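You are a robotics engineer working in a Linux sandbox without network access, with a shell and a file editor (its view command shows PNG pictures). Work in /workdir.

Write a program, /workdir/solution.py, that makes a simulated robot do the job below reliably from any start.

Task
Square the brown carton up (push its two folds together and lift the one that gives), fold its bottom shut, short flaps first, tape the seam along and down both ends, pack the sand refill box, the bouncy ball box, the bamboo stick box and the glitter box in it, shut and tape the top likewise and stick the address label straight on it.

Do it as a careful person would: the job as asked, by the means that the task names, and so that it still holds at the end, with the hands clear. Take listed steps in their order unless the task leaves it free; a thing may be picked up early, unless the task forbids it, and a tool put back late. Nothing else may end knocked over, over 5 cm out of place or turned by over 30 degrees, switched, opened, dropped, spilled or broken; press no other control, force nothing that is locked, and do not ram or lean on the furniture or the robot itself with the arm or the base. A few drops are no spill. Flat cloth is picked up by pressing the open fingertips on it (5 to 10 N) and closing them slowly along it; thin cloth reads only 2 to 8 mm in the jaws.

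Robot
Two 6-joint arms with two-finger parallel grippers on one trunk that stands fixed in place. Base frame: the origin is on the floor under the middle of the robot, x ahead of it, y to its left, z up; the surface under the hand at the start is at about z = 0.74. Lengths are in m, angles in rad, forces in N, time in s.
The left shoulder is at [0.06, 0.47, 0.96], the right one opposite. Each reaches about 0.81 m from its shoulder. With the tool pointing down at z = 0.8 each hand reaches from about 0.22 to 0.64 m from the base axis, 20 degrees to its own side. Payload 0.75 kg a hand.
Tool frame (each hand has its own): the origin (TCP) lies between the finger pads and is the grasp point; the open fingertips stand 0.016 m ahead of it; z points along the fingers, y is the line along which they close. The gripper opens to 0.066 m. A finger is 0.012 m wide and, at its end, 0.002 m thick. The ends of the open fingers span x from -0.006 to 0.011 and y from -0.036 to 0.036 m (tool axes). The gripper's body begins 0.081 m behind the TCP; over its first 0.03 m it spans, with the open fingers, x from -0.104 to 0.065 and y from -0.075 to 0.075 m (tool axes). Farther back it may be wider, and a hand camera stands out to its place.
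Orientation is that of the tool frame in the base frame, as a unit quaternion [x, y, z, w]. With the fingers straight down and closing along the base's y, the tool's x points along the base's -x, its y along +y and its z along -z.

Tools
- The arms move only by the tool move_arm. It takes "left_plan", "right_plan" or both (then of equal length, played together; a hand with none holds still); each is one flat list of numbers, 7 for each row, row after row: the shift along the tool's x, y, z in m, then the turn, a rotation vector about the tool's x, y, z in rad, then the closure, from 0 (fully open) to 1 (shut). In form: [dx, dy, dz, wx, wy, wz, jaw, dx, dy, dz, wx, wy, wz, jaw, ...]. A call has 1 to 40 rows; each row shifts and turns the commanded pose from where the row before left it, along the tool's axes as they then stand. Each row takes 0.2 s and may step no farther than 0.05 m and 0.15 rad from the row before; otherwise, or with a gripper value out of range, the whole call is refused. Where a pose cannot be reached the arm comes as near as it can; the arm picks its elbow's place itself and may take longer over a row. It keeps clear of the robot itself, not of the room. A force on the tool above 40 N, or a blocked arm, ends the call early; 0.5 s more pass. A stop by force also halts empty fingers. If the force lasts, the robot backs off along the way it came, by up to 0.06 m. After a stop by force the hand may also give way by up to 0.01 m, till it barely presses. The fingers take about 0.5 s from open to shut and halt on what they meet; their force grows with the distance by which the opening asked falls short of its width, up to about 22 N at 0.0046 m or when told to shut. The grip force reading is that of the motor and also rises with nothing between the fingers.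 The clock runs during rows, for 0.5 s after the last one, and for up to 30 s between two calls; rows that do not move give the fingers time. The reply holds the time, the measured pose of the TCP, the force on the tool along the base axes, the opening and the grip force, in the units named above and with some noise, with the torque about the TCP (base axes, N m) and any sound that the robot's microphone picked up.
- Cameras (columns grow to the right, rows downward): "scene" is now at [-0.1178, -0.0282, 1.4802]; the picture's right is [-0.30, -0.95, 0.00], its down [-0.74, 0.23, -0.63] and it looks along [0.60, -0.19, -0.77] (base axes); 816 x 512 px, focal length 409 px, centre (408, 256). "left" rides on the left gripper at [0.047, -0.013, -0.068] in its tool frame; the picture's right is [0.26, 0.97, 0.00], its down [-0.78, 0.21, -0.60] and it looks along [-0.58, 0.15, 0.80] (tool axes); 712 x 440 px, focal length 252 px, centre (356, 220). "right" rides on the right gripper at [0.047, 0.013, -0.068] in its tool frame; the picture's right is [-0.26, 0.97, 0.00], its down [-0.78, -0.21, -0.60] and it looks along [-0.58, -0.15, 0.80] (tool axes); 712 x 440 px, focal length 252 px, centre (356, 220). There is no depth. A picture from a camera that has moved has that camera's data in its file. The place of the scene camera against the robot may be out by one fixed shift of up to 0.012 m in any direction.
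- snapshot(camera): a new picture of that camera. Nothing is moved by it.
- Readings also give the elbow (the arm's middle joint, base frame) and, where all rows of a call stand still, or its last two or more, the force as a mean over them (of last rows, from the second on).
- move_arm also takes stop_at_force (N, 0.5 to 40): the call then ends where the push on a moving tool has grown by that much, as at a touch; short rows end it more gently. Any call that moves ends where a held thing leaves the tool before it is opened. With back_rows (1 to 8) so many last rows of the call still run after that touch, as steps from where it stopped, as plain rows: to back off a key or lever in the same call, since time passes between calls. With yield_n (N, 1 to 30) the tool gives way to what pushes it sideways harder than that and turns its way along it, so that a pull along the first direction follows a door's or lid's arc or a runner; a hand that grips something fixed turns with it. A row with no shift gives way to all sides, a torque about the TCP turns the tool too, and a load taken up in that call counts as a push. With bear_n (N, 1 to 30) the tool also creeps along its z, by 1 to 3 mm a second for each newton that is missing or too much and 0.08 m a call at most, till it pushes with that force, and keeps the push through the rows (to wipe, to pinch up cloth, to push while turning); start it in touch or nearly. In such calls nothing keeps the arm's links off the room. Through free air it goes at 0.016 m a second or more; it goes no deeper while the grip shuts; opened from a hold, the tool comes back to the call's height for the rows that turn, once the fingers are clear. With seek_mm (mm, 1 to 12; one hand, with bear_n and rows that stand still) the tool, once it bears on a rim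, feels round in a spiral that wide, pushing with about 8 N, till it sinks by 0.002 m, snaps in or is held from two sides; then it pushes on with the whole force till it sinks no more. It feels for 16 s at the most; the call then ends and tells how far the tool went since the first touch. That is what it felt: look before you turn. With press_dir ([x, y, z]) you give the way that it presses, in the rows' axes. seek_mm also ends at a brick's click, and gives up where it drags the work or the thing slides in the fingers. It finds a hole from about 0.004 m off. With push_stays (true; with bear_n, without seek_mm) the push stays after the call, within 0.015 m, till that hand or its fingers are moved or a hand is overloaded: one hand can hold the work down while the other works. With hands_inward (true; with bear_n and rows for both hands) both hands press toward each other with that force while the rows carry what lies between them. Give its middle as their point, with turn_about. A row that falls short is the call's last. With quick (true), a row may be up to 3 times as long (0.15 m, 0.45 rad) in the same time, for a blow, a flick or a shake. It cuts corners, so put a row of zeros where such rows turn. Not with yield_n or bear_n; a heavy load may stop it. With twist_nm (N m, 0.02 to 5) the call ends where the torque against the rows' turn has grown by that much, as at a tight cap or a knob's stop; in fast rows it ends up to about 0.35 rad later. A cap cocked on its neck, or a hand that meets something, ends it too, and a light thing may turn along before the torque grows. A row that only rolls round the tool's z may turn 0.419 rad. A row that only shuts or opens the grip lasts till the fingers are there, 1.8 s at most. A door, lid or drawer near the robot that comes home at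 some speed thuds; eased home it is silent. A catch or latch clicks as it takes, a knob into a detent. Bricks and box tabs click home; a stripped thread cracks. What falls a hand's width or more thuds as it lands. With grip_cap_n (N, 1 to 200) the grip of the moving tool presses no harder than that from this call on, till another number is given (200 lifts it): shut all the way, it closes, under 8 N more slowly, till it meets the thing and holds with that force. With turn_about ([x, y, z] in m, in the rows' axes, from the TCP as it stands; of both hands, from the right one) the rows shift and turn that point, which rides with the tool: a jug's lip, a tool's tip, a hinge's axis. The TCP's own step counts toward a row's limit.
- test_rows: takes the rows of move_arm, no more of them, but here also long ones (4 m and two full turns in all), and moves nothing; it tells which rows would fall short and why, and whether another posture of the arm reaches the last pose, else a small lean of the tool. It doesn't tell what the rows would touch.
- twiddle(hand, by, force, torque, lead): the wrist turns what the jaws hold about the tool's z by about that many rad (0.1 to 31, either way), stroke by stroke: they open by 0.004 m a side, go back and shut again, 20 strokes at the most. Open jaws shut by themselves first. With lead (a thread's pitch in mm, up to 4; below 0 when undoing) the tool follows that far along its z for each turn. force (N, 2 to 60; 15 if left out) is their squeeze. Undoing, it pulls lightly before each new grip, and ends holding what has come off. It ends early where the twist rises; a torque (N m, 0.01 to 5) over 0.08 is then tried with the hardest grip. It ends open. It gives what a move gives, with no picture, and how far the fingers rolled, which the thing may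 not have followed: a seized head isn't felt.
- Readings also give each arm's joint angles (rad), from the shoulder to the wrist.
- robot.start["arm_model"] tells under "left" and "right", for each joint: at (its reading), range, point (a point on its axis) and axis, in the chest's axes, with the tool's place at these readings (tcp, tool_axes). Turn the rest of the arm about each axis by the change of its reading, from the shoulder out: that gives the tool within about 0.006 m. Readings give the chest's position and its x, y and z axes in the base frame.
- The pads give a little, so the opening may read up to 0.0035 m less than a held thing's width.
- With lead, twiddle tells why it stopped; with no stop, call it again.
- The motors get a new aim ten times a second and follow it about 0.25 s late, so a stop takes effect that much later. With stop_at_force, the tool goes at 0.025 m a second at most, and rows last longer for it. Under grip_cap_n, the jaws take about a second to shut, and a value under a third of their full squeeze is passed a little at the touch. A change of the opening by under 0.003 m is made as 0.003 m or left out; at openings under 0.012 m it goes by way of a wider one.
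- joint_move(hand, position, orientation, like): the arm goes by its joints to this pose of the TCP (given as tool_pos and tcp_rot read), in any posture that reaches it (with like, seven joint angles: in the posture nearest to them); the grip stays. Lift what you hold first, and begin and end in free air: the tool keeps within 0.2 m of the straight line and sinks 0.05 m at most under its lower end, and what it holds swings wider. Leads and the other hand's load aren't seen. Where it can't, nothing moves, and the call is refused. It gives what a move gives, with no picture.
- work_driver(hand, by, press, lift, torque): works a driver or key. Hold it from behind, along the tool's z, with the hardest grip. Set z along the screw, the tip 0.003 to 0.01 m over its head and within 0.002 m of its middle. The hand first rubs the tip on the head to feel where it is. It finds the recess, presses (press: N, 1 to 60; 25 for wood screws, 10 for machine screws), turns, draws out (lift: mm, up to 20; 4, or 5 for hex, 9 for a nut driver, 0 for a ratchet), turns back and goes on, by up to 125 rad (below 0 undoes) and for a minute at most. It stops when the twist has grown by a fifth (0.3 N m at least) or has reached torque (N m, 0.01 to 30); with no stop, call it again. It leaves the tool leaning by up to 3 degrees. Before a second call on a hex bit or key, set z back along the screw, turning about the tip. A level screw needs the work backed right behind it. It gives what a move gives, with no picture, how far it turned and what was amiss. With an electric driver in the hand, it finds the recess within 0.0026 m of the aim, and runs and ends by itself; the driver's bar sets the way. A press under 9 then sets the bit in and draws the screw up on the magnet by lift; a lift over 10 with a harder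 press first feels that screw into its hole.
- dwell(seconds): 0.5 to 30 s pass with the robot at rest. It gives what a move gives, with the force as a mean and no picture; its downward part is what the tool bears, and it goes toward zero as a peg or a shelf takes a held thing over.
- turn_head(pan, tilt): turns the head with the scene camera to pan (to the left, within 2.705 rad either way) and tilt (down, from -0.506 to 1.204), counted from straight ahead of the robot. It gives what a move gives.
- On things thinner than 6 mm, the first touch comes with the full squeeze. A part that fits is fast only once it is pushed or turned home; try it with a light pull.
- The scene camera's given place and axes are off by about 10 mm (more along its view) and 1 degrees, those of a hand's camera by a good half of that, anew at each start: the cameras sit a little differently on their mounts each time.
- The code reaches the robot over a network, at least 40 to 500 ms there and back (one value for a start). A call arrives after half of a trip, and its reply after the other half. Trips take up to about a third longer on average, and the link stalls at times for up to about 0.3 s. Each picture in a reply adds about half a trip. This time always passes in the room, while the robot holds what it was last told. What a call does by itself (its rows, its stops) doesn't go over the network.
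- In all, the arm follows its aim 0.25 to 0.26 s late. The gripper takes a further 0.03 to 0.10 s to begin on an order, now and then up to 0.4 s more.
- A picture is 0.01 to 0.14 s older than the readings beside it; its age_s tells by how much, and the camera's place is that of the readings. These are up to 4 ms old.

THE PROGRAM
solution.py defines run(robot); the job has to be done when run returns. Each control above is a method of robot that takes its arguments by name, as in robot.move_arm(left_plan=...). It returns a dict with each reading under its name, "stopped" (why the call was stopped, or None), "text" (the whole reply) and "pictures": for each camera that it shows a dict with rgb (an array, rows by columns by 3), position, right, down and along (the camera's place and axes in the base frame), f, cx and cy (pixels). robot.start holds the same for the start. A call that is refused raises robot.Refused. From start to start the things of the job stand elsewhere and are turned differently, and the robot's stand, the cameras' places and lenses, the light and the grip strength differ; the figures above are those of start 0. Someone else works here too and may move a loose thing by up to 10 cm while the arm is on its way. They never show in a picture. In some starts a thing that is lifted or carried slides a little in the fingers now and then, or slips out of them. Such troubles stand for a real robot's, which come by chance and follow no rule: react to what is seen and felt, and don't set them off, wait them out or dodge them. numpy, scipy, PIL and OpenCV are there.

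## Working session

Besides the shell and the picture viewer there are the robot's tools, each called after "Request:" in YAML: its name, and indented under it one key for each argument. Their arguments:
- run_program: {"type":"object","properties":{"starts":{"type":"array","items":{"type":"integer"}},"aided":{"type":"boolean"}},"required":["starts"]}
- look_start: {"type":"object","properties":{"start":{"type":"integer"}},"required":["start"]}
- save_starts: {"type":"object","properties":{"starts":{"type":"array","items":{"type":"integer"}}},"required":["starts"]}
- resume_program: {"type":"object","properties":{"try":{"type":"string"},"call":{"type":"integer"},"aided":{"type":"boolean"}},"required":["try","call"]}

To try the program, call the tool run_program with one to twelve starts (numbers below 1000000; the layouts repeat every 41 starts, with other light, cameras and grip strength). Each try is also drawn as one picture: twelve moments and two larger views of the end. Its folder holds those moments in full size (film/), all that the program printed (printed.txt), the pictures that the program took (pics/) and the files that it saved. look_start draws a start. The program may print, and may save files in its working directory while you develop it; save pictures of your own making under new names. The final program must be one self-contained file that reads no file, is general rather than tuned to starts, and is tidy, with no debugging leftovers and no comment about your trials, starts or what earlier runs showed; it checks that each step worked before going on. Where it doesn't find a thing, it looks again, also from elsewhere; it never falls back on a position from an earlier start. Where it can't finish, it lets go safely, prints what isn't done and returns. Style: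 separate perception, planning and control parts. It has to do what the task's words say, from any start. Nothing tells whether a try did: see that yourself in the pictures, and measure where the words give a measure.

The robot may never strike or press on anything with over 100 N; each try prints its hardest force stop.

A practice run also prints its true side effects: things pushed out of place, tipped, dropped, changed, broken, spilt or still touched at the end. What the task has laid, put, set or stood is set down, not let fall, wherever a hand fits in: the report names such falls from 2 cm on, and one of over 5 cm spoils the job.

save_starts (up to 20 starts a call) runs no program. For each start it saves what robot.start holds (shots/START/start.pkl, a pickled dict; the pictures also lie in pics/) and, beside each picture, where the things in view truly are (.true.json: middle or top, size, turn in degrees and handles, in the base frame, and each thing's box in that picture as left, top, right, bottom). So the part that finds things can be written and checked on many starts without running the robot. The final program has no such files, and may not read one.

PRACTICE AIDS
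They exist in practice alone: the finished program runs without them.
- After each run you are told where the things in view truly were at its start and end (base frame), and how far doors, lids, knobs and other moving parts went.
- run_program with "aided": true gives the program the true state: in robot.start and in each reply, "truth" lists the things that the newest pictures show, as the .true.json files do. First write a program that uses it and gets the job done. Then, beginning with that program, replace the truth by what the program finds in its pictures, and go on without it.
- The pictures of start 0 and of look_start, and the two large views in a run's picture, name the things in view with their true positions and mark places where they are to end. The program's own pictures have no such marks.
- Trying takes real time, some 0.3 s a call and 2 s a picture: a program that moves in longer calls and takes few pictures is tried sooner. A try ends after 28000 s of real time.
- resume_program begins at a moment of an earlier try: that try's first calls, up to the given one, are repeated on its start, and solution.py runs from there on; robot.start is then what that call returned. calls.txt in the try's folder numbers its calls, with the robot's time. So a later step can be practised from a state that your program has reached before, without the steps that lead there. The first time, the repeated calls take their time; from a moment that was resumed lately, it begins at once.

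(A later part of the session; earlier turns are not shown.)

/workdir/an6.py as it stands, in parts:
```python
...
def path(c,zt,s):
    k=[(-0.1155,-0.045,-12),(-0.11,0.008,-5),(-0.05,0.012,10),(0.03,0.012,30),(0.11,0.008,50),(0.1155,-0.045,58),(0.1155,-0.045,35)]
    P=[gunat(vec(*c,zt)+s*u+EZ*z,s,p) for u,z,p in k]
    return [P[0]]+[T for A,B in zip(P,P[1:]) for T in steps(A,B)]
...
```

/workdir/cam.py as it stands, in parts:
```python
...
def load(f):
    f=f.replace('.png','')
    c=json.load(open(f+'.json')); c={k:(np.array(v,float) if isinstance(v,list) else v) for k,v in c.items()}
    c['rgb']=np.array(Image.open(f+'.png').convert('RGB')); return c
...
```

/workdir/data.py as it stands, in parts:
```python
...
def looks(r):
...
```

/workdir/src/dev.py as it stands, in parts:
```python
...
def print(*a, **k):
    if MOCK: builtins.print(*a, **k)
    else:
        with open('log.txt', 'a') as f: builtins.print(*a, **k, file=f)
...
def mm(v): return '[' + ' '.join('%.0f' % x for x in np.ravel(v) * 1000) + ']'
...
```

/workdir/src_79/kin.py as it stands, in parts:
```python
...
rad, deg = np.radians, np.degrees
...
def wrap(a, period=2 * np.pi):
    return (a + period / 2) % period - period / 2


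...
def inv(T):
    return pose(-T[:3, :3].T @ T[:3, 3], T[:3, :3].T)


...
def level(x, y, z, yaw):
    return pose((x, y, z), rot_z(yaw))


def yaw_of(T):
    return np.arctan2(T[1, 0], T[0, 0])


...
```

```bash
cd /workdir; ls runs/081_start36/pics | grep png | awk -F_ '$1>=480' | tr '\n' ' '; echo; ls runs/081_start38/pics | grep png | tr '\n' ' ' | cut -c1-900; echo; cat src/ctl.py
```

```text
484_scene.png 485_left.png 486_right.png 487_scene.png 524_scene.png 525_left.png 532_scene.png 533_right.png 535_scene.png 536_left.png 544_scene.png 545_left.png 546_right.png 547_scene.png 552_scene.png 553_scene.png 554_scene.png 556_scene.png 557_left.png 566_scene.png 567_left.png 568_right.png 569_scene.png 574_scene.png 575_scene.png 576_scene.png 578_scene.png 579_left.png 588_scene.png 589_left.png 590_right.png 591_scene.png 596_scene.png 597_scene.png 598_scene.png 600_scene.png 601_left.png 610_scene.png 611_left.png 612_right.png 613_scene.png 618_scene.png 619_scene.png 
000_left.png 000_right.png 000_scene.png 003_scene.png 005_left.png 008_left.png 011_left.png 013_left.png 016_left.png 019_left.png 023_right.png 026_right.png 029_right.png 031_right.png 034_right.png 036_right.png 039_scene.png 042_scene.png 043_left.png 062_scene.png 063_left.png 081_scene.png 082_left.png 100_scene.png 101_left.png 117_scene.png 118_right.png 122_scene.png 123_right.png 125_scene.png 126_left.png 127_right.png 138_scene.png 139_left.png 140_right.png 147_scene.png 148_left.png 149_right.png 151_scene.png 152_left.png 153_right.png 171_scene.png 172_left.png 173_right.png 175_scene.png 176_right.png 180_scene.png 181_right.png 183_scene.png 184_left.png 185_right.png 196_scene.png 197_left.png 198_right.png 205_scene.png 206_left.png 207_right.png 209_scene.png 210_left.png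 211_right.png 229_scene.png 230_left.png 231_right.png 233_scene.png 234_right.png 238_scene.p



# ----------------------------------------------------------------- control

ROW_SHIFT, ROW_TURN, ROWS_PER_CALL = 0.048, 0.145, 40


def read_pose(reading, hand):
    return pose(reading[hand + "_tool_pos"], Rotation.from_quat(reading[hand + "_tcp_rot"]).as_matrix())


class Arm:
    """One arm: its calibration, and the lead that its commands need to make up for joint friction."""

    def __init__(self, hand, reading):
        self.hand = hand
        self.offset = np.zeros(6)
        self.command = read_pose(reading, hand)
        self.aim = joints_of(reading, hand)
        self.side = np.zeros(6)
        self.bias = np.zeros(6)
        self.load = None
        self.jaw = 0.0 if reading[hand + "_opening"] > 0.06 else 1.0

    def lag(self, q, side):
        """Reading minus command of each joint when it has last moved to the given side."""
        T, elbow, wrist, _ = chain(self.hand, q)
        out = rot_z(q[0])[:, 0]
        moment = 9.81 * out @ (0.775 * elbow + 1.125 * wrist + 0.07 * T[:3, 2] - 1.9 * SHOULDER[self.hand])
        rising = vec(-3.5, -18 + 1.2 * moment, -10, -1, 0, -4)
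        falling = vec(2.5, 4.3 * moment - 1, 4.5, 7, 9, 3.5)
        return 0.0005 * ((1 + side) * rising + (1 - side) * falling) + self.bias

    def lead(self, q):
        """The pose to command so that the joints truly come to q."""
        self.side = np.clip(self.side + (q - self.aim) / 0.002, -1, 1)
        self.aim = q
        return forward(self.hand, q - self.offset - self.lag(q, self.side))


class Rig:
    """Both arms, moved by true poses in the base frame."""

    def __init__(self, robot):
        self.robot = robot
        self.reading = robot.start if "left_tool_pos" in robot.start else robot.dwell(seconds=0.5)
        self.arms = {h: Arm(h, self.reading) for h in HANDS}
        self.sounds = ""

    def joints(self, hand):
        return joints_of(self.reading, hand) + self.arms[hand].offset

    def pose(self, hand):
        """Where the tool truly is."""
        q = joints_of(self.reading, hand)
        return read_pose(self.reading, hand) @ inv(forward(hand, q)) @ forward(hand, self.joints(hand))

    def aim(self, hand):
        """Where the tool was last sent."""
        return forward(hand, self.arms[hand].aim)

    def force(self, hand):
        return np.array(self.reading[hand + "_force"])

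    def opening(self, hand):
        return self.reading[hand + "_opening"]

    def listen(self):
        """What was heard since this was last asked."""
        heard, self.sounds = self.sounds, ""
        return heard

    def wait(self, seconds):
        self.reading = self.robot.dwell(seconds=seconds)

    def set_offset(self, hand, offset):
        arm = self.arms[hand]
        arm.aim, arm.offset = arm.aim + offset - arm.offset, np.array(offset)

    def solve(self, hand, poses):
        """Joint angles along a run of poses."""
        q, out = self.arms[hand].aim, []
        for T in poses:
            q = inverse(hand, T, q, margin=0.0)
            if q is None:
                raise Trouble(f"the {hand} hand cannot reach {np.round(T[:3, 3], 2)}")
            out.append(q)
        return out

    def sweep(self, hand, *goals):
        """Joint angles along straight lines in joint space through the goals."""
        q, out = self.arms[hand].aim, []
        for goal in goals:
            if np.abs(goal - q).max() < 1e-4 and out:
                continue
            fine = [forward(hand, q + (goal - q) * s) for s in np.linspace(0, 1, 13)]
            widest = np.max([gap(A, B) for A, B in zip(fine, fine[1:])], axis=0) * 12
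            n = int(np.ceil(max(widest[0] / 0.042, widest[1] / 0.135, np.abs(goal - q).max() / 0.2, 1)))
            out += [q + (goal - q) * (i + 1) / n for i in range(n)]
            q = goal
        return out

    def play(self, left=None, right=None, persist=False):
        """Run joint paths, both together. Returns why the run was stopped, or None.

        A run goes on where bare fingers have only slid off something; with `persist` also after a stop by force.
        """
        paths = {h: list(p) for h, p in zip(HANDS, (left, right)) if p is not None}
        n = max(map(len, paths.values()))
        last, rows = {h: self.arms[h].command for h in paths}, []
        for i in range(n):
            goal = {h: self.arms[h].lead(p[min(i, len(p) - 1)]) for h, p in paths.items()}
            parts = max(len(steps(last[h], goal[h], ROW_SHIFT, ROW_TURN)) for h in paths)
            rows += [{h: blend(last[h], goal[h], (k + 1) / parts) for h in paths} for k in range(parts)]
            last = goal
        for _ in range(3):
            stopped, rows = self._run(rows)
            bare = stopped and "left the tool" in stopped and all(self.arms[h].load is None for h in paths)
            if not (bare or persist and stopped and "force" in stopped):
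                break
            parts = max(len(steps(self.arms[h].command, rows[0][h], 0.012, 0.06)) for h in paths)
            rows = [{h: blend(self.arms[h].command, rows[0][h], (k + 1) / parts) for h in paths} for k in range(parts)] + rows[1:]
        if not stopped:
            for hand, path in paths.items():
                self.arms[hand].aim = path[-1]
        return stopped

    def _run(self, rows):
        """Why the rows were stopped, if they were, and those that are left."""
        for i in range(0, len(rows), ROWS_PER_CALL):
            stopped = self._call(rows[i:i + ROWS_PER_CALL])
            if stopped:
                row = re.search(r"row (\d+)", stopped)
                return stopped, rows[min(i + (int(row[1]) - 1 if row else 0), len(rows) - 1):]
        return None, []

    def _call(self, rows):
        plans, moved = {}, list(rows[0])
        for hand in moved:
            arm, plan = self.arms[hand], []
            for row in rows:
                step = inv(arm.command) @ row[hand]
                plan += [*step[:3, 3], *turn_of(step[:3, :3]), arm.jaw]
                arm.command = row[hand]
            plans[hand + "_plan"] = [float(v) for v in plan]
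        self.reading = self.robot.move_arm(**plans)
        self.sounds += "".join(line for line in self.reading["text"].splitlines() if "heard" in line)
        stopped = self.reading["stopped"]
        behind = np.max([gap(read_pose(self.reading, h), self.arms[h].command) for h in moved], axis=0)
        if not stopped and (behind[0] > 0.07 or behind[1] > 0.25):
            stopped = "the arm fell short"
        if stopped:
            self._recover(moved)
        return stopped

    def _recover(self, moved):
        """A stop leaves the commands of both arms unknown: send the moved hands to where they are, and the other to its aim."""
        aims = {hand: self.joints(hand) if hand in moved else self.arms[hand].aim for hand in HANDS}
        for hand, arm in self.arms.items():
            arm.command, arm.aim, arm.side = read_pose(self.reading, hand), self.joints(hand), np.zeros(6)
            with suppress(Trouble):
                self.jump(hand, aims[hand])

    def go(self, left=None, right=None, shift=0.03, angle=0.12, persist=False):
        """Move in straight lines to a pose, or through a list of poses; both hands keep in step."""
        runs = {h: [self.aim(h)] + (T if isinstance(T, list) else [T]) for h, T in zip(HANDS, (left, right)) if T is not None}
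        poses = {h: [] for h in runs}
        for i in range(1, min(map(len, runs.values()))):
            n = max(len(steps(run[i - 1], run[i], shift, angle)) for run in runs.values())
            for h, run in runs.items():
                poses[h] += [blend(run[i - 1], run[i], (k + 1) / n) for k in range(n)]
        return self.play(**{h: self.solve(h, run) for h, run in poses.items()}, persist=persist)

    def travel(self, blocks, left=None, right=None):
        """Take the arms to the given joint angles by ways that keep clear of the obstacles and of each other."""
        now, failure = {h: self.arms[h].aim for h in HANDS}, None
        goals = {h: q for h, q in zip(HANDS, (left, right)) if q is not None and np.abs(q - now[h]).max() > 1e-3}
        for order in (list(goals), list(goals)[::-1]):
            stand, ways = dict(now), {}
            try:
                for hand in order:
                    other = HANDS[hand == "left"]
                    ways[hand] = free_way(hand, now[hand], goals[hand], blocks,
                                          arm_balls(other, stand[other], self.arms[other].load), self.arms[hand].load)
                    stand[hand] = goals[hand]
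                break
            except Trouble as why:
                ways, failure = None, why
        if ways is None:
            raise failure
        if len(ways) == 2 and all(now[h][4] * goals[h][4] > 0 for h in HANDS):
            paths = {h: self.sweep(h, *ways[h][1:]) for h in HANDS}
            together = [[arm_balls(h, paths[h][min(i, len(paths[h]) - 1)], self.arms[h].load) for h in HANDS]
                        for i in range(max(map(len, paths.values())))]
            if min(separation(*pair) for pair in together) > min(0.03, separation(*together[-1]) - 0.005):
                return self._unhindered(self.play(**paths))
        for hand, corners in ways.items():
            if corners[0][4] * corners[-1][4] < 0:
                self._unhindered(self.play(**{hand: self.sweep(hand, *corners[1:3])}))
                self.jump(hand, corners[3])
                corners = corners[3:]
            self._unhindered(self.play(**{hand: self.sweep(hand, *corners[1:])}))

    @staticmethod
    def _unhindered(stopped):
        if stopped:
            raise Trouble("an arm was stopped on its way")

    def begin(self, blocks, work_blocks, options, goals):
        """Choose each hand's best option (key, poses), travel to its first pose and return the keys.

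        `goals` holds joint angles for a hand that has no options.
        """
        keys, goals = {}, dict(goals)
        for hand, own in options.items():
            merit, keys[hand], goals[hand] = choose(hand, own, work_blocks, self.arms[hand].aim)
            if merit <= -0.25:
                raise Trouble(f"the {hand} hand cannot get at its work")
        self.travel(blocks, **goals)
        return keys

    def press(self, hand, poses, point, force):
        """Follow a close run of poses while a point of the tool pushes with a force, or with one for each pose."""
        forces = np.broadcast_to(force, (len(poses), 3))
        return self.play(**{hand: [pushing(hand, q, point, f) for q, f in zip(self.solve(hand, poses), forces)]})

    def jump(self, hand, q):
        """Let the robot take the arm by its joints to q, also into another posture."""
        arm = self.arms[hand]
        before, T = (arm.aim, arm.side), arm.lead(q)
        like = np.insert((q - arm.offset) * JOINT_SIGN[hand], 2, 0.0)
        try:
            self.reading = self.robot.joint_move(hand=hand, position=T[:3, 3].tolist(), like=like.tolist(),
                                                 orientation=Rotation.from_matrix(T[:3, :3]).as_quat().tolist())
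        except self.robot.Refused as why:
            arm.aim, arm.side = before
            raise Trouble(f"the {hand} arm cannot change its posture: {why}")
        arm.command = read_pose(self.reading, hand) if self.reading["stopped"] else T

    def settle(self, *hands, within=0.0015, tries=2):
        """In free air, bring the hands onto their aims and learn what the joints lag."""
        for _ in range(tries):
            paths = {}
            for hand in hands:
                arm, q = self.arms[hand], self.joints(hand)
                if np.dot(gap(self.pose(hand), self.aim(hand)), (1, 0.05)) > within:
                    miss = arm.aim - q
                    arm.bias = np.clip(arm.bias - 0.7 * miss * (np.abs(arm.side) > 0.9), -0.012, 0.012)
                    arm.side = np.where(np.abs(miss) > 0.0015, np.sign(miss), arm.side)
                    paths[hand] = [arm.aim]
            if not paths:
                return
            self.play(**paths)

    def grip(self, left=None, right=None):
        """Set the fingers' opening in m and wait for them."""
        paths = {}
        for hand, width in zip(HANDS, (left, right)):
            if width is not None:
                self.set_jaw(hand, width)
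                paths[hand] = [self.arms[hand].aim] * 2
        return self.play(**paths)

    def set_jaw(self, hand, width):
        """Set the fingers' opening in m for the next move."""
        self.arms[hand].jaw = float(np.clip(1 - width / JAW_SPAN, 0, 1))
```

View /workdir/runs/081_start36/pics/525_left.png

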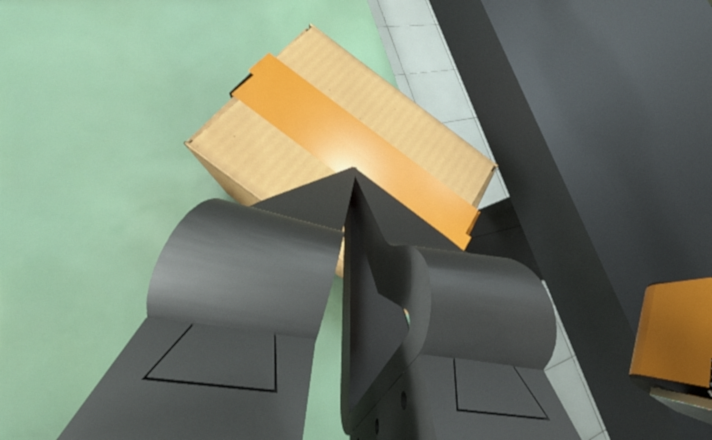

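```bash
cd /workdir; python3 - <<'E'
from PIL import Image
import os
fs=['535_scene','536_left','544_scene','545_left']
ims=[Image.open(f'runs/081_start36/pics/{f}.png').convert('RGB') for f in fs]
W=Image.new('RGB',(816+712,1024))
W.paste(ims[0],(0,0));W.paste(ims[1],(816,0));W.paste(ims[2],(0,512));W.paste(ims[3],(816,512))
W.save('v/a.png')
fs=['151_scene','152_left','153_right','171_scene']
ims=[Image.open(f'runs/081_start38/pics/{f}.png').convert('RGB') for f in fs]
W=Image.new('RGB',(816+712,1024))
W.paste(ims[0],(0,0));W.paste(ims[1],(816,0));W.paste(ims[3],(0,512));W.paste(ims[2],(816,512))
W.save('v/b.png')
E
cat src/dev.py | head -150; tail -30 runs/081_start36/printed.txt | cut -c1-200
```

```text
# ================================================================ development only
import os, json, pickle, signal, threading, builtins, time, traceback
np.set_printoptions(precision=3, suppress=True, linewidth=200)
MOCK = 'MOCK' in os.environ; STEP = [0]
CFG = dict(resume=None, stop=None, watch=3000, truth=False, rescue=False, verbose=(), keep=False, extra=False)
def print(*a, **k):
    if MOCK: builtins.print(*a, **k)
    else:
        with open('log.txt', 'a') as f: builtins.print(*a, **k, file=f)
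import sys, types
if __name__ != 'solution':
    _m = sys.modules['solution'] = types.ModuleType('solution')
    for _k, _v in list(globals().items()):
        if isinstance(_v, type) and _v.__module__ == __name__: _v.__module__ = 'solution'; setattr(_m, _k, _v)
def watchdog(seconds):
    def bark(*a): raise SystemError('watchdog')
    signal.signal(signal.SIGALRM, bark); signal.alarm(int(seconds))
    t = threading.Timer(seconds + 30, lambda: os._exit(3)); t.daemon = True; t.start()
OFFS = {12: ((16,-1,-12,-50,15,25), (-14,0,-7,31,20,4)), 21: ((11,-9,5,-67,-28,-71), (8,-13,26,13,-66,30)), 24: ((-9,8,-17,41,20,-82), (-13,-4,1,24,4,24))}
def which(robot):
    p = vec(*robot.start['left_tool_pos'])
    for n in range(200):
        f = f'/workdir/shots/{n}/start.pkl'
        if os.path.exists(f) and np.linalg.norm(pickle.load(open(f, 'rb'))['left_tool_pos'] - p) < 0.002: return n
def mm(v): return '[' + ' '.join('%.0f' % x for x in np.ravel(v) * 1000) + ']'
def nn(v): return '[' + ' '.join('%.0f' % x for x in np.ravel(v)) + ']'
def describe(c):
    F = c.frame
    return 'at%s yaw%.0f up%.2f th%.0f fl%s%s' % (mm(F[:3, 3]), deg(yaw_of(F)), F[2, 2], deg(c.skew), nn(c.flaps[0]), '' if np.abs(c.flaps[1]).max() < 4 or c.flaps[1].min() > 86 else nn(c.flaps[1]))
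WALLS = ('left', 'front', 'right', 'back')
def true_carton(things, flipped=False, skew=None, flaps=None):
    D = {t['name']: t for t in things if t['name'].startswith('brown carton') and 'inside' not in t['name']}
    th = [t['now'] if 'back' not in k else 180 - t['now'] for k, t in D.items() if k.endswith('wall')]
    th = rad(th[0]) if th else skew
    fl = np.zeros((2, 4)) if flaps is None else np.array(flaps)
    if flipped: fl = fl[::-1][:, [0, 3, 2, 1]]
    names = []
    for k, w in enumerate(WALLS):
        names.append('brown carton' + ('' if w == 'front' else f' {w} wall'))
        for e, end in enumerate(('bottom', 'top')):
            names.append(f'brown carton {w} {end} flap')
            if names[-1] in D: fl[e, k] = D[names[-1]]['now']
    M = Carton(np.eye(4), th, fl).panels().mean(axis=1)
    P = np.array([m for m, n in zip(M, names) if n in D]); Q = np.array([D[n]['centre'] for n in names if n in D])
    if len(P) < 3: return None
    R = Rotation.align_vectors(Q - Q.mean(0), P - P.mean(0))[0].as_matrix(); F = pose(Q.mean(0) - R @ P.mean(0), R)
    if F[2, 2] < -0.5: F, fl = F @ pose(R=rot_x(np.pi)), fl[::-1][:, [0, 3, 2, 1]]
    return Carton(F, th, fl)
def true_box(t):
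    F = level(*t['centre'], rad(t['yaw'] + 90)); return Box(F, BOX_SIZES[t['name']])
def true_gun(t): return level(*t['handles'][0], rad(t['yaw']))
def true_label(t):
    yaw = wrap(rad(t['yaw'] + 90), np.pi); return level(*t['centre'], yaw)
class Spy:
    def __init__(s, robot): s.r, s.n, s.start, s.Refused, s.t, s.pics = robot, 0, robot.start, robot.Refused, robot.start.get('t', 0), 0
    def __getattr__(s, k):
        def call(**kw):
            s.n += 1
            o = getattr(s.r, k)(**kw); s.last = o; s.t = o.get('t', s.t); s.pics += k == 'snapshot'
            if k == 'snapshot' and not MOCK:
                pic = o['pictures'][kw['camera']]; job = s.job
                rec = dict(camera=kw['camera'], n=s.n, step=s.step, tag=[f.name for f in traceback.extract_stack()][-7:-1], reading={a: b for a, b in {**job.rig.reading, **o}.items() if a not in ('pictures', 'text')}, loads={h: job.rig.arms[h].load for h in HANDS}, pic={a: b for a, b in pic.items() if a != 'rgb'},
                           room=job.room.__dict__, offsets={h: job.rig.arms[h].offset for h in HANDS}, jpg=cv2.imencode('.png', np.asarray(pic['rgb']))[1] if CFG['keep'] else None)
                with open('looks.pkl', 'ab') as f: pickle.dump(rec, f)
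            for l in o.get('text', '').split('\n'):
                if 'heard' in l and not MOCK: print('   t%.1f' % s.t, l)
            if 'out of reach' in o.get('text', ''): print('   t%.1f' % s.t, [l[:200] for l in o['text'].split('\n') if 'out of reach' in l])
            if o.get('stopped'): print('   t%.1f STOP' % s.t, o['stopped'][:110])
            return o
        return call
def hands(rig):
    return ' '.join('%s%se%sF%so%.0f' % (h[0], mm(apply(rig.pose(h), (0, 0, TIP))), mm(rig.pose(h)[:3, 3] - rig.aim(h)[:3, 3]), nn(rig.force(h)), rig.opening(h) * 1000) for h in HANDS)
def BOUNDS(n): return pickle.load(open('/workdir/v/bounds.pkl', 'rb'))[n]
class TruthEyes:
    def __init__(s, robot, rig, room): s.robot, s.rig, s.room, s.seen, s.flipped = robot, rig, room, {}, False
    def snap(s, c='scene'):
        o = s.robot.snapshot(camera=c); s.now = o.get('truth') or []; s.seen.update({t['name']: t for t in s.now}); return s.now
    def survey(s, stand_back):
        n = which(s.robot); room = s.room
        if not MOCK and CFG['stop'] != 1:
            for h, o in zip(HANDS, OFFS[n]): s.rig.set_offset(h, vec(*o) / 1000)
        s.seen = {t['name']: t for c in ('scene', 'left', 'right') for t in json.load(open(f'/workdir/shots/{n}/pics/000_{c}.true.json'))['things']}
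        room.carton = true_carton(s.seen.values()); room.boxes = {n: true_box(s.seen[n]) for n in BOX_SIZES if n in s.seen}
        room.feeder = true_label(s.seen['address label']); room.table_front, room.leaflet_front, room.table_left = BOUNDS(n)
        room.carton = Carton.lying_on(level(*room.carton.ground()[:2, 3], TABLE, yaw_of(room.carton.ground())), room.carton.skew)
        stand_back()
        if not MOCK: s.robot.turn_head(pan=-0.15, tilt=1.0); s.snap()
        room.gun = true_gun(s.seen['red tape gun']) if 'red tape gun' in s.seen else level(0.32 + 0.11 * (n * 7 % 10) / 10, min(-0.36 - 0.28 * (n * 3 % 7) / 6, room.carton.frame[1, 3] - 0.3), GUN_Z, rad(n * 17 % 45 - 22))
        if CFG['stop'] == 1:
            for h in HANDS:
                P = survey_postures(h, room.carton.frame[:3, 3], room.blocks(), s.rig.arms[h].aim)
                for q in P: s.rig.travel(room.blocks(), **{h: q}); s.snap(h)
                stand_back()
            s.snap()
    def shows(s, *a): return True
    def shut_on_top(s, c): return False
    def everything(s): s.carton()
    def label_on(s, rim): return np.eye(4)
    def label_in_hand(s, hold): return 0.0
    def label_waits(s): return False
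    def carton(s, skews=(), flaps=(), others=(), least=0.4):
        old = s.room.carton
        if MOCK:
            if skews and skews[0] < 10: s.room.carton = Carton.lying_on(old.ground(), rad(30))
            return s.room.carton
        if CFG['extra']: s.snap('left'); s.snap('right')
        c = true_carton(s.snap(), old.frame[2, 3] < ON_BOTTOM + 0.02 and old.frame[2, 2] > 0.5, old.skew, old.flaps)
        print('t%.0f' % s.robot.t, 'carton', describe(c), hands(s.rig))
        if c.frame[2, 2] > 0.95: c.frame = level(*c.frame[:3, 3], yaw_of(c.frame))
        elif abs(c.frame[2, 2]) < 0.1: c = Carton.lying_on(level(*c.ground()[:2, 3], TABLE, yaw_of(c.ground())), c.skew)
        s.room.carton = c; return c
    def box(s, name, camera='scene'):
        old = s.room.boxes[name]
        if not MOCK and name in [t['name'] for t in s.snap(camera)]:
            b = true_box(s.seen[name])
            if gap(b.frame, old.frame)[1] > np.pi / 2: b.frame = b.frame @ level(0, 0, 0, np.pi)
            s.room.boxes[name] = b; print('t%.0f' % s.robot.t, name, mm(b.frame[:3, 3]), 'moved', mm(b.frame[:3, 3] - old.frame[:3, 3]), '%.0f' % deg(gap(b.frame, old.frame)[1]))
        return s.room.boxes[name]
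    def gun(s, camera='scene'):
        if not MOCK: s.snap(camera); s.room.gun = true_gun(s.seen['red tape gun'])
        return s.room.gun
    def feeder(s):
        if not MOCK: s.snap('left')
        return s.room.feeder
    def grip_on_gun(s, grip):
        if not MOCK:
            s.snap('right'); g = s.seen['red tape gun']; G = s.rig.pose('right') @ inv(GUN_GRIP)
            print('   gun in hand', mm(G[:3, :3].T @ (g['centre'] - apply(G, [0.0938, 0.0169, 0]))), mm(G[:3, :3].T @ (g['handles'][0] - G[:3, 3])))
        return grip
RealEyes = Eyes
def err(A, B, p=2 * np.pi): return mm((A - B)[:3, 3]) + '%.1f' % deg(wrap(yaw_of(A) - yaw_of(B), p))
class CheckedEyes(RealEyes):
    def view(s, camera, *a):
        v = RealEyes.view(s, camera, *a); t = s.robot.last.get('truth') or []
        s.now = {**getattr(s, 'now', {}), **{a['name']: a for a in t}}; s.cams = getattr(s, 'cams', '') + camera[0]; return v
    def followed(s, name, views, models, find, least=0.4):
        s.sup = -1; m = RealEyes.followed(s, name, views, models, find, least); s.sup = m.support(views); return m
    def fresh(s): s.now, s.cams, s.t0, s.sup = {}, '', time.process_time(), 9
    def head(s): return 't%.0f %s %.1fs sup%.2f' % (s.robot.t, s.cams, time.process_time() - s.t0, s.sup)
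    def survey(s, sb):
        s.fresh(); RealEyes.survey(s, sb); r, T = s.room, s.now
        print('survey', s.cams, mm(s.calibration), mm([r.table_front, r.leaflet_front, r.table_left]), describe(r.carton))
        if T: print('  err', err(r.carton.ground(), true_carton(T.values()).ground()), *[err(A, f(T[k])) for k, A, f in (('red tape gun', r.gun, true_gun), ('address label', r.feeder, true_label)) if k in T], *[err(b.frame, true_box(T[k]).frame, np.pi) for k, b in r.boxes.items() if k in T])
    def shows(s, name, box):
        s.fresh(); r = RealEyes.shows(s, name, box); t = s.now.get(name)
        print('t%.0f' % s.robot.t, s.cams, name[:6], 'shows', r, t and mm(s.room.carton.frame[:3, :3].T @ (t['centre'] - box.frame[:3, 3])) + 'tilt %s' % t.get('tilt')); return r
    def label_in_hand(s, hold):
        s.fresh(); r = RealEyes.label_in_hand(s, hold); t = s.now.get('address label'); F = s.rig.pose('left') @ inv(hold)
```

View /workdir/v/a.png

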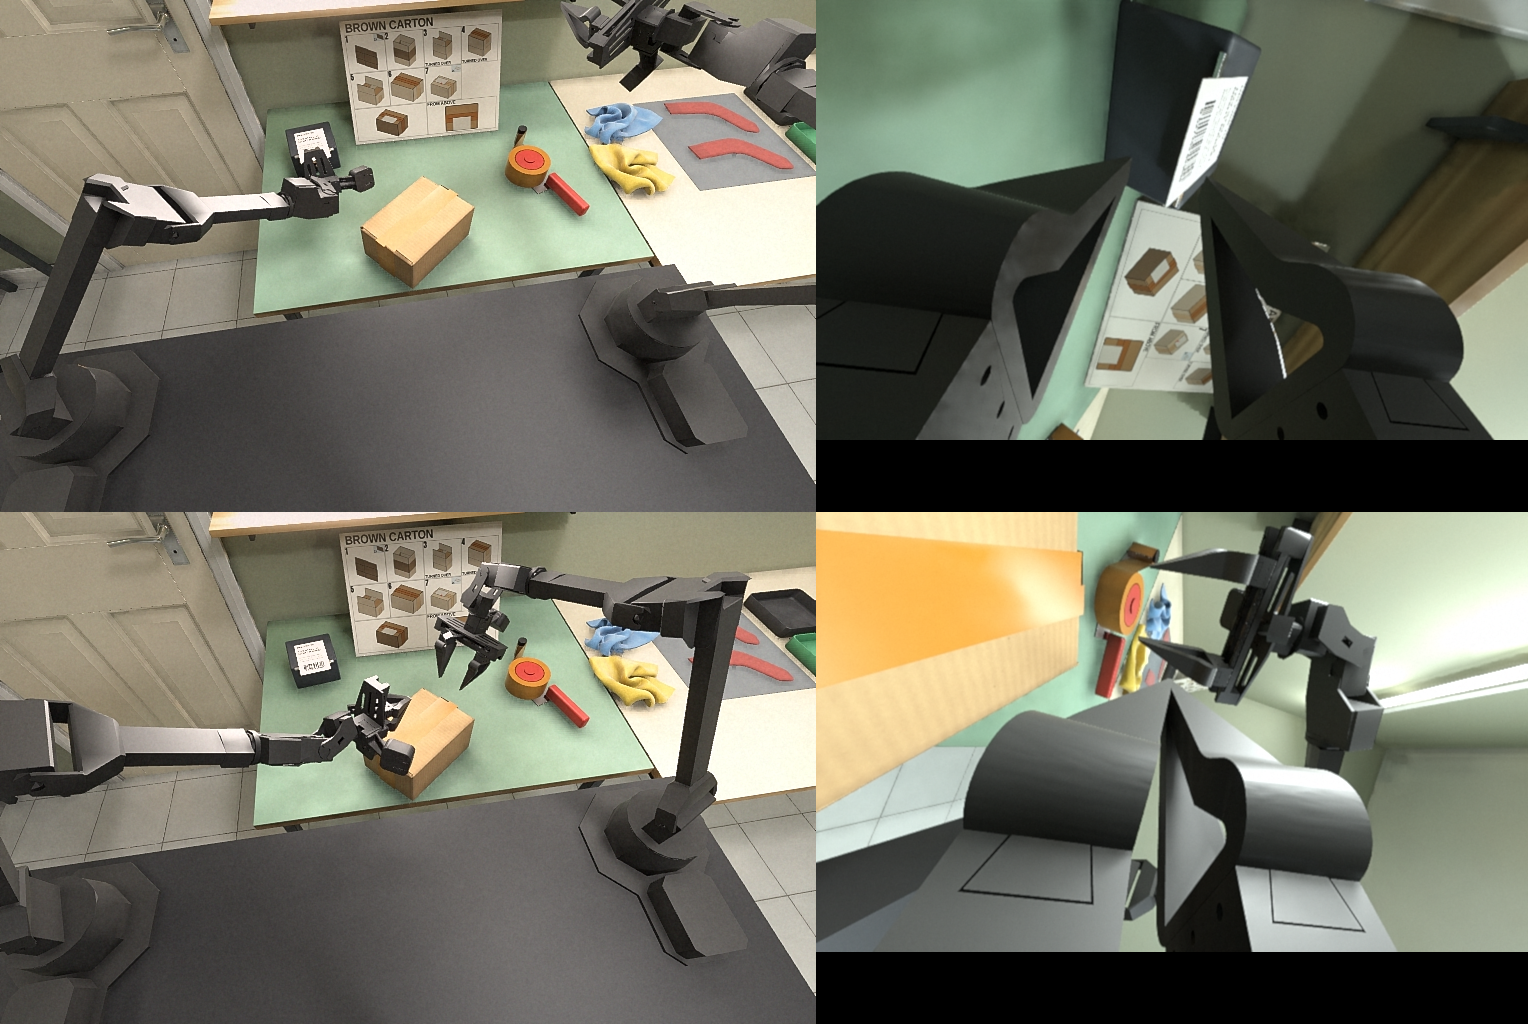

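View /workdir/v/b.png

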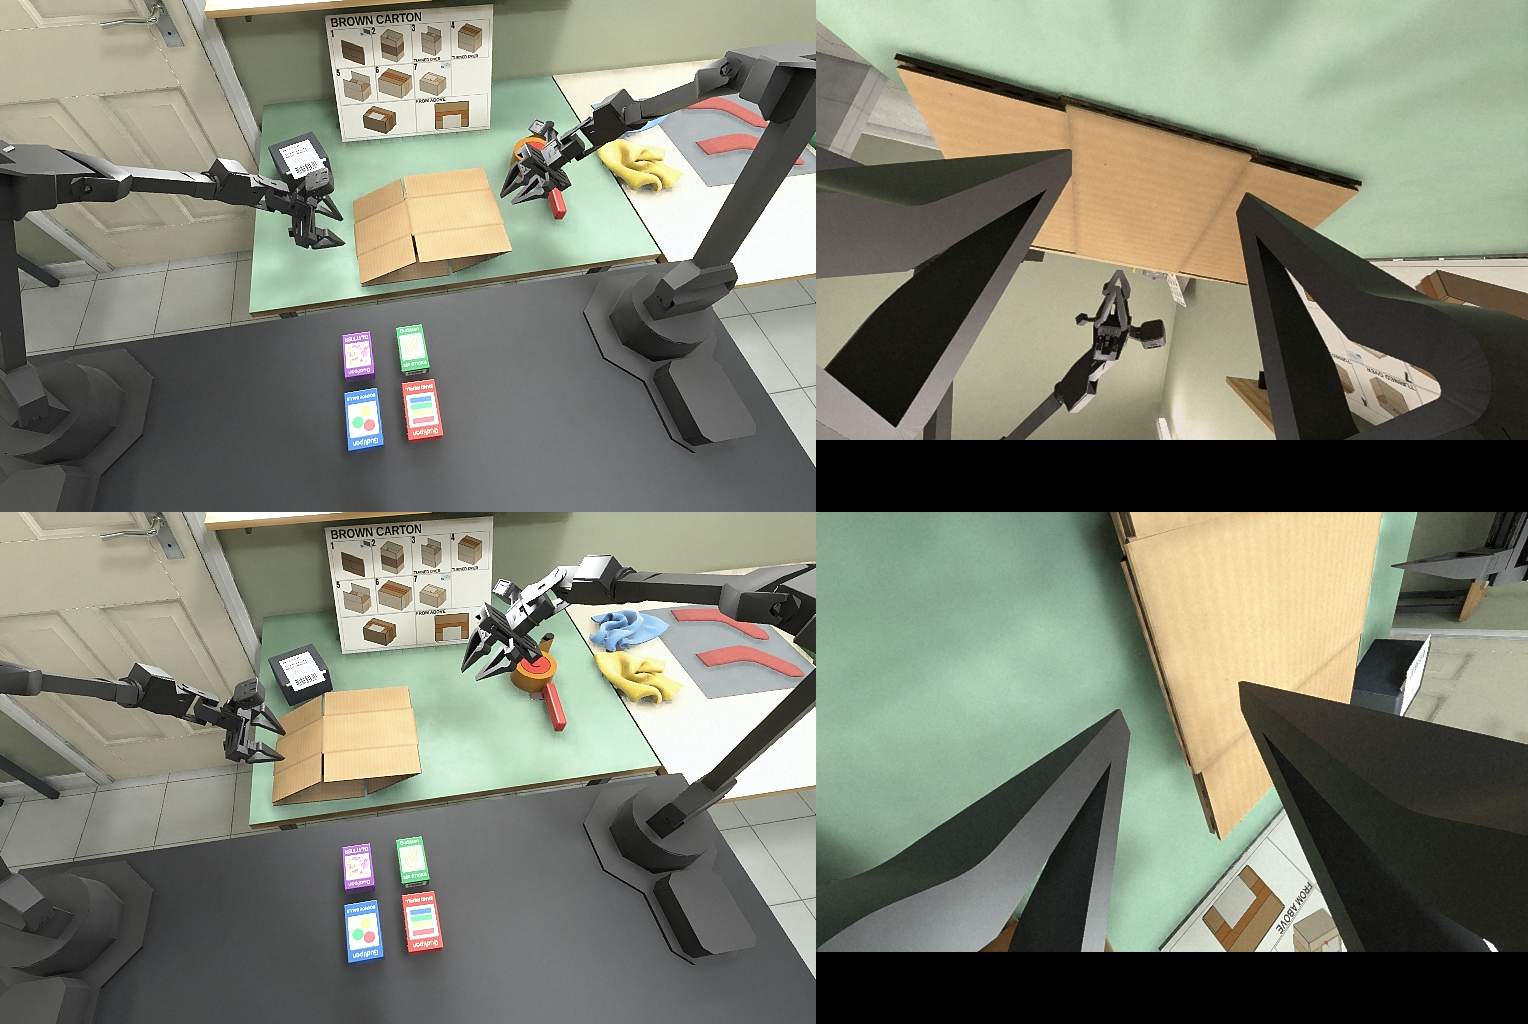

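```bash
cd /workdir; grep -n "OVER_BENT\b" src/world.py src/ways.py | head -3; grep -n "def pushing" -A14 src/*.py; sed -n 322,350p src/see.py; grep -n "feeder" src/world.py src/plan.py; grep -H "label moved" runs/081_start*/log.txt | grep " sl " | cut -c1-120; cat > a_.py <<'E'
from u2 import *
import json,glob
for n in (31,32,33,34,35,36,37,38,39,40,61,62):
    try:
        D=pickle.load(open(f'runs/081_start{n}/states.pkl','rb'))
    except Exception as e: print(n,e); continue
    recs=[]
    with open(f'runs/081_start{n}/looks.pkl','rb') as f:
        for _ in range(2000):
            try: recs.append(pickle.load(f))
            except EOFError: break
    T=None
    for m in (n,n%41):
        for c in ('scene','left','right'):
            p=f'shots/{m}/pics/000_{c}.true.json'
            if os.path.exists(p) and T is None:
                for t in json.load(open(p))['things']:
                    if t['name']=='address label': T=level(*t['centre'],wrap(rad(t['yaw']+90),np.pi))
    out=[]
    for r in recs:
        if 'label_in_hand' in r['tag'] or ('feeder' in r['tag'] and r['camera']=='scene' and 'peel_label' in r['tag']):
            F=r['room']['feeder']; out.append((('after' if 'label_in_hand' in r['tag'] else 'before'), mm((inv(T)@F)[:3,3]) if T is not None else mm(F[:3,3])))
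    print(n, None if T is None else (mm(T[:3,3]), '%.0f'%deg(yaw_of(T))), out[:4], mm(recs[-1]['offsets']['left']), mm(recs[-1]['offsets']['right']))
E
timeout 100 python3 a_.py
```

```text
src/ways.py:8:OVER_BENT, ASTRIDE = 133, 0.038
src/ways.py:148:    s, tilt = rad(skew), np.interp(skew, (90, OVER_BENT), (40, 23))
src/ways.py:164:        return [backed(straddle(ground, flip, skew, 0.013), 0.045)] + [straddle(ground, flip, s) for s in (skew, 60, 92, OVER_BENT)]
src/plan.py:127:def pushing(hand, q, point, force):
src/plan.py-128-    """The aim with which a point of the tool, held up at posture q, pushes with a force."""
src/plan.py-129-    T, elbow, wrist, joint_axes = chain(hand, q)
src/plan.py-130-    levers = apply(T, point) - np.array([SHOULDER[hand]] * 2 + [elbow] + [wrist] * 3)
src/plan.py-131-    return q + np.cross(joint_axes, levers) @ force / STIFFNESS


def held_gun_model(frame):
    """The gun as it may have slid and turned in the fingers."""
    return Model(lambda x: frame @ pose(GUN_PINCH) @ twist(x) @ pose(-GUN_PINCH), gun_shapes, np.zeros(6),
                 (0.005, 0.001, 0.004, 0.015, 0.1, 0.015))


def label_model(frame):
    corners = CORNERS[None, ::2] * LABEL_HALF
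    return Model(lambda x: level(x[0], x[1], frame[2, 3], wrap(x[2], np.pi)), lambda T: [("white", apply(T, corners))],
                 numbers(frame), PLACE_SPREAD)


def held_label_model(frame):
    """The label that droops from the fingertips at the frame; the numbers are its shift, its turn and its droop."""
    def strips(x):
        T, found = frame @ twist(x[:6]) @ pose(-PINCHED * EX), []
        for length, share in ((0.026, 0.6), (0.026, 0.4), (0.062, 0)):
            found.append(apply(T, (CORNERS + EX) * (length / 2, LABEL_HALF[1], 0.0002)))
            T = T @ pose(length * EX, rot_y(share * x[6]))
        return np.array(found)

    return Model(strips, lambda parts: [("white", parts)], [0, 0, 0, 0, 0, 0, 0.35], (0.006, 0.006, 0.003, 0.04, 0.06, 0.15, 0.2))


def box_model(name, box):
    return Model(lambda x: Box(level(x[0], x[1], box.frame[2, 3], x[2]), box.size),
                 lambda b: [(BOX_COLOURS[name], b.corners()[None])], numbers(box.frame), PLACE_SPREAD)
src/world.py:106:        self.carton, self.boxes, self.gun, self.feeder = None, {}, None, None
src/world.py:115:    def feeder_blocks(self):
src/world.py:116:        if self.feeder is None:
src/world.py:118:        return [block(self.feeder, (-0.034, -0.06, -0.08), (0.086, 0.06, 0.002)),
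src/world.py:119:                block(self.feeder, (-0.058, -0.039, -0.002), (0, 0.039, 0.002))]
src/world.py:129:        """All obstacles but the named ones ("table", "carton", "gun", "feeder" or a box)."""
src/world.py:132:        parts["gun"], parts["feeder"] = self.gun_blocks(), self.feeder_blocks()
runs/081_start31/log.txt:t984 sl 0.1s sup0.92 label moved [1 -0 0]-0.1 err False
runs/081_start32/log.txt:t915 sl 0.1s sup0.80 label moved [3 1 0]-0.8 err False
runs/081_start33/log.txt:t843 sl 0.1s sup0.92 label moved [-1 -0 0]0.1 err False
runs/081_start34/log.txt:t930 sl 0.1s sup0.93 label moved [1 2 0]-1.3 err False
runs/081_start35/log.txt:t827 sl 0.1s sup0.91 label moved [4 1 0]-0.1 err False
runs/081_start36/log.txt:t893 sl 0.1s sup0.78 label moved [-5 1 0]-0.2 err False
runs/081_start36/log.txt:t926 sl 0.1s sup0.80 label moved [-6 0 0]-0.3 err False
runs/081_start36/log.txt:t960 sl 0.1s sup0.78 label moved [-6 0 0]-0.4 err False
runs/081_start36/log.txt:t995 sl 0.1s sup0.77 label moved [-6 0 0]-0.4 err False
runs/081_start37/log.txt:t1003 sl 0.1s sup0.91 label moved [2 1 0]-0.1 err False
runs/081_start38/log.txt:t1603 sl 0.1s sup0.91 label moved [0 1 0]0.1 err False
runs/081_start39/log.txt:t1080 sl 0.1s sup0.86 label moved [-1 -1 0]-0.6 err False
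runs/081_start40/log.txt:t890 sl 0.1s sup0.82 label moved [-2 -0 0]0.3 err False
runs/081_start61/log.txt:t833 sl 0.1s sup0.94 label moved [2 1 0]0.3 err False
runs/081_start62/log.txt:t824 sl 0.1s sup0.93 label moved [0 0 0]-0.0 err False
runs/081_start62/log.txt:t858 sl 0.1s sup0.77 label moved [5 -0 0]-0.2 err False
31 None [('before', '[593 135 815]'), ('after', '[594 134 815]')] [25 -4 -3 -87 12 -55] [-10 -2 4 -4 21 -56]
32 None [('before', '[641 68 815]'), ('after', '[645 70 815]')] [1 1 -3 -39 -63 3] [-8 0 4 -33 -14 -44]
33 None [('before', '[562 88 815]'), ('after', '[562 88 815]')] [-28 10 -10 65 12 -25] [38 9 -8 -96 11 -53]
34 None [('before', '[561 78 815]'), ('after', '[562 80 815]')] [-4 -1 7 14 -32 82] [-35 -9 5 84 -1 -66]
35 None [('before', '[627 156 815]'), ('after', '[631 157 815]')] [-9 1 -2 31 -13 -7] [-6 -2 -2 20 -1 40]
36 None [('before', '[660 106 815]'), ('after', '[655 107 815]'), ('before', '[662 107 815]'), ('after', '[656 107 815]')] [-39 5 3 101 -18 35] [-22 -9 12 47 21 -7]
37 None [('before', '[628 149 815]'), ('after', '[630 150 815]')] [-17 1 -1 70 12 -9] [-8 1 -4 50 -12 37]
38 None [('before', '[604 133 815]'), ('after', '[604 134 815]')] [19 2 -3 -17 27 1] [8 5 -8 7 -16 5]
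39 None [('before', '[589 16 815]'), ('after', '[588 15 815]')] [7 -0 -2 -20 20 27] [15 -3 0 -25 8 24]
40 None [('before', '[616 27 815]'), ('after', '[613 27 815]')] [-1 6 -6 -40 -57 32] [-12 3 -1 -9 2 22]
61 ('[600 137 815]', '1') [('before', '[-1 -5 0]'), ('after', '[1 -4 0]')] [-21 6 -11 33 -11 27] [-9 -1 5 4 17 -45]
62 ('[608 130 815]', '0') [('before', '[9 1 0]'), ('after', '[9 1 0]'), ('before', '[-30 2 0]'), ('after', '[-25 2 0]')] [28 1 -8 -66 -25 -67] [-6 9 -11 15 -60 13]
```

```bash
cd /workdir; sed -n '/^## 15 /,$p' runs/081_start62/log.txt | cut -c1-200 | head -30; python3 - <<'E'
from PIL import Image
import glob,os
fs=sorted(glob.glob('runs/081_start62/pics/*.png'))
print([os.path.basename(f) for f in fs[-26:]])
E
```

```text
## 15 stick the label on: t818 call 530 pics 145 real 1669
t824 sl 0.1s sup0.93 label moved [0 0 0]-0.0 err False
   t832.4 STOP stopped in row 8 (left hand): the held thing left the tool; the commanded pose is now the measured one
t841 slr 0.2s sup0.81 carton at[364 -120 792] yaw129 up1.00 th91 fl[90 91 90 88]
t841 label in hand None true None
!! TROUBLE t841 stick the label on the label is not in the fingers []
t853 s 0.1s sup0.86 carton at[364 -120 792] yaw130 up1.00 th90 fl[84 87 90 86]
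t853 s 0.1s sup0.94 gun moved [-2 3 1]-0.7 err False
t853 s 0.0s sup0.84 label moved [-39 1 0]-0.1 err False
t858 sl 0.1s sup0.77 label moved [5 -0 0]-0.2 err False
t869 slr 0.2s sup0.82 carton at[364 -120 792] yaw130 up1.00 th91 fl[84 90 90 88]
t869 label in hand 0.7 true None
t918 s 0.1s sup0.87 carton at[364 -119 792] yaw130 up1.00 th90 fl[80 87 89 86]
t918 s label on [2 -5 3]-0.9 true None
## 16 take the hands away: t918 call 586 pics 162 real 1873
## done t918 call 586 real 1873
['498_right.png', '510_scene.png', '511_left.png', '512_right.png', '513_scene.png', '550_scene.png', '551_left.png', '558_scene.png', '559_right.png', '561_scene.png', '562_left.png', '573_scene.png', '574_left.png', '575_right.png', '576_scene.png', '581_scene.png', '582_scene.png', '583_scene.png', '585_scene.png', '586_left.png', '594_scene.png', '595_left.png', '596_right.png', '597_scene.png', '615_scene.png', '616_scene.png']
```

```bash
cd /workdir; python3 - <<'E'
from PIL import Image
W=Image.new('RGB',(816+712,1024))
fs=['561_scene','562_left','585_scene','586_left']
ims=[Image.open(f'runs/081_start62/pics/{f}.png').convert('RGB') for f in fs]
W.paste(ims[0],(0,0));W.paste(ims[1],(816,0));W.paste(ims[2],(0,512));W.paste(ims[3],(816,512))
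W.save('v/a.png')
E
cat > a_.py <<'E'
from u2 import *
for n in (38,31,33,36):
    recs=[]
    with open(f'runs/081_start{n}/looks.pkl','rb') as f:
        for _ in range(2000):
            try: recs.append(pickle.load(f))
            except EOFError: break
    print(n,[ (r['n'], round(r['reading']['t'])) for r in recs if 'bend_over' in r['tag'] and r['camera']=='scene'])
E
timeout 100 python3 a_.py; grep -H -A12 "^## 2 " runs/081_start*/log.txt | grep -E "left the tool|th(7|8|9|10)[0-9]" | cut -c1-150; ls runs/081_start38/film; grep -n "STIFFNESS" src/*.py | head -3
```

```text
38 [(146, 254), (201, 345), (256, 451), (323, 560), (378, 652), (434, 759), (500, 866), (556, 959)]
31 [(164, 245), (220, 327), (276, 422)]
33 [(144, 243)]
36 [(138, 246)]
runs/081_start31/log.txt-   t216.8 STOP stopped in row 5 (right hand): the held thing left the tool; the commanded pose is now the measured one
runs/081_start32/log.txt-   t239.5 STOP stopped in row 7 (right hand): the held thing left the tool; the commanded pose is now the measured one
runs/081_start32/log.txt-t267 slr 0.3s sup0.97 carton at[387 -88 813] yaw92 up0.00 th93 fl[0 0 0 0]
runs/081_start32/log.txt-t279 slr 0.2s sup0.89 carton at[387 -88 813] yaw92 up0.00 th92 fl[0 0 0 0]
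runs/081_start32/log.txt-t293 slr 0.2s sup0.89 carton at[373 -114 860] yaw130 up1.00 th89 fl[0 2 1 -0]
runs/081_start33/log.txt-   t212.3 STOP stopped in row 8 (right hand): the held thing left the tool; the commanded pose is now the measured one
runs/081_start33/log.txt-t243 slr 0.3s sup0.83 carton at[376 -84 813] yaw91 up0.00 th93 fl[0 0 0 0]
runs/081_start33/log.txt-t253 slr 0.2s sup0.81 carton at[377 -84 813] yaw91 up0.00 th92 fl[0 0 0 0]
runs/081_start33/log.txt-t267 slr 0.2s sup0.89 carton at[372 -114 860] yaw128 up1.00 th90 fl[0 3 1 -0]
runs/081_start34/log.txt-   t235.3 STOP stopped in row 8 (right hand): the held thing left the tool; the commanded pose is now the measured one
runs/081_start34/log.txt-t268 slr 0.3s sup0.87 carton at[396 -96 813] yaw97 up0.00 th93 fl[0 0 0 0]
runs/081_start34/log.txt-t280 slr 0.2s sup0.80 carton at[397 -96 813] yaw97 up0.00 th92 fl[0 0 0 0]
runs/081_start34/log.txt-t295 slr 0.2s sup0.88 carton at[374 -113 860] yaw133 up1.00 th86 fl[0 1 2 0]
runs/081_start35/log.txt-   t203.4 STOP stopped in row 2 (right hand): the held thing left the tool; the commanded pose is now the measured one
runs/081_start35/log.txt-t233 slr 0.3s sup0.94 carton at[396 -87 813] yaw90 up0.00 th92 fl[0 0 0 0]
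runs/081_start35/log.txt-t243 slr 0.2s sup0.86 carton at[396 -86 813] yaw90 up0.00 th91 fl[0 0 0 0]
runs/081_start35/log.txt-t257 slr 0.2s sup0.86 carton at[374 -116 860] yaw130 up1.00 th89 fl[0 2 1 0]
runs/081_start36/log.txt-   t218.7 STOP stopped in row 7 (right hand): the held thing left the tool; the commanded pose is now the measured one
runs/081_start36/log.txt-t246 slr 0.3s sup0.88 carton at[392 -123 813] yaw81 up0.00 th92 fl[0 0 0 0]
runs/081_start36/log.txt-t258 slr 0.2s sup0.87 carton at[391 -123 813] yaw81 up0.00 th92 fl[0 0 0 0]
runs/081_start36/log.txt-t273 slr 0.3s sup0.92 carton at[371 -116 860] yaw133 up1.00 th87 fl[1 4 1 -1]
runs/081_start36/log.txt-t282 slr 0.2s sup0.95 carton at[371 -115 860] yaw132 up1.00 th87 fl[0 4 1 -2]
runs/081_start36/log.txt-t298 slr 0.3s sup0.92 carton at[373 -114 860] yaw136 up1.00 th87 fl[71 1 72 -1]
runs/081_start37/log.txt-   t267.2 STOP stopped in row 8 (right hand): the held thing left the tool; the commanded pose is now the measured one
runs/081_start37/log.txt-t296 slr 0.3s sup0.80 carton at[400 -76 813] yaw84 up0.00 th92 fl[0 0 0 0]
runs/081_start37/log.txt-t309 slr 0.2s sup0.81 carton at[400 -77 813] yaw84 up0.00 th92 fl[0 0 0 0]
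runs/081_start37/log.txt-t326 slr 0.3s sup0.89 carton at[376 -111 860] yaw130 up1.00 th89 fl[1 2 1 1]
runs/081_start38/log.txt-   t223.9 STOP stopped in row 5 (right hand): the held thing left the tool; the commanded pose is now the measured one
runs/081_start39/log.txt-   t216.9 STOP stopped in row 5 (right hand): the held thing left the tool; the commanded pose is now the measured one
runs/081_start40/log.txt-   t225.7 STOP stopped in row 1 (right hand): the held thing left the tool; the commanded pose is now the measured one
runs/081_start40/log.txt-t256 slr 0.3s sup0.75 carton at[392 -83 813] yaw89 up0.00 th91 fl[0 0 0 0]
runs/081_start40/log.txt-t267 slr 0.2s sup0.60 carton at[392 -85 813] yaw88 up0.00 th93 fl[0 0 0 0]
runs/081_start40/log.txt-t281 slr 0.3s sup0.80 carton at[372 -111 860] yaw129 up1.00 th91 fl[3 1 1 -0]
runs/081_start61/log.txt-   t206.7 STOP stopped in row 8 (right hand): the held thing left the tool; the commanded pose is now the measured one
runs/081_start61/log.txt-t238 slr 0.3s sup0.90 carton at[376 -80 813] yaw94 up0.00 th92 fl[0 0 0 0]
runs/081_start61/log.txt-t248 slr 0.2s sup0.85 carton at[377 -80 813] yaw94 up0.00 th92 fl[0 0 0 0]
runs/081_start61/log.txt-t262 slr 0.2s sup0.91 carton at[373 -114 860] yaw130 up1.00 th89 fl[0 2 1 -0]
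runs/081_start61/log.txt-t269 slr 0.2s sup0.93 carton at[372 -113 860] yaw130 up1.00 th89 fl[-1 2 -0 -1]
runs/081_start61/log.txt-t284 slr 0.3s sup0.90 carton at[374 -115 860] yaw132 up1.00 th88 fl[72 1 72 1]
runs/081_start62/log.txt-   t199.2 STOP stopped in row 8 (right hand): the held thing left the tool; the commanded pose is now the measured one
runs/081_start62/log.txt-t225 slr 0.3s sup0.86 carton at[399 -87 813] yaw92 up0.00 th92 fl[0 0 0 0]
runs/081_start62/log.txt-t236 slr 0.2s sup0.69 carton at[399 -89 813] yaw91 up0.00 th93 fl[0 0 0 0]
runs/081_start62/log.txt-t249 slr 0.2s sup0.84 carton at[370 -114 860] yaw128 up1.00 th91 fl[2 2 2 0]
00_0s.png
01_567s.png
02_790s.png
03_959s.png
04_1178s.png
05_1248s.png
06_1326s.png
07_1386s.png
08_1472s.png
09_1496s.png
10_1603s.png
11_1637s.png
src/plan.py:11:STIFFNESS = vec(200, 200, 300, 60, 60, 20)
src/plan.py:131:    return q + np.cross(joint_axes, levers) @ force / STIFFNESS
```

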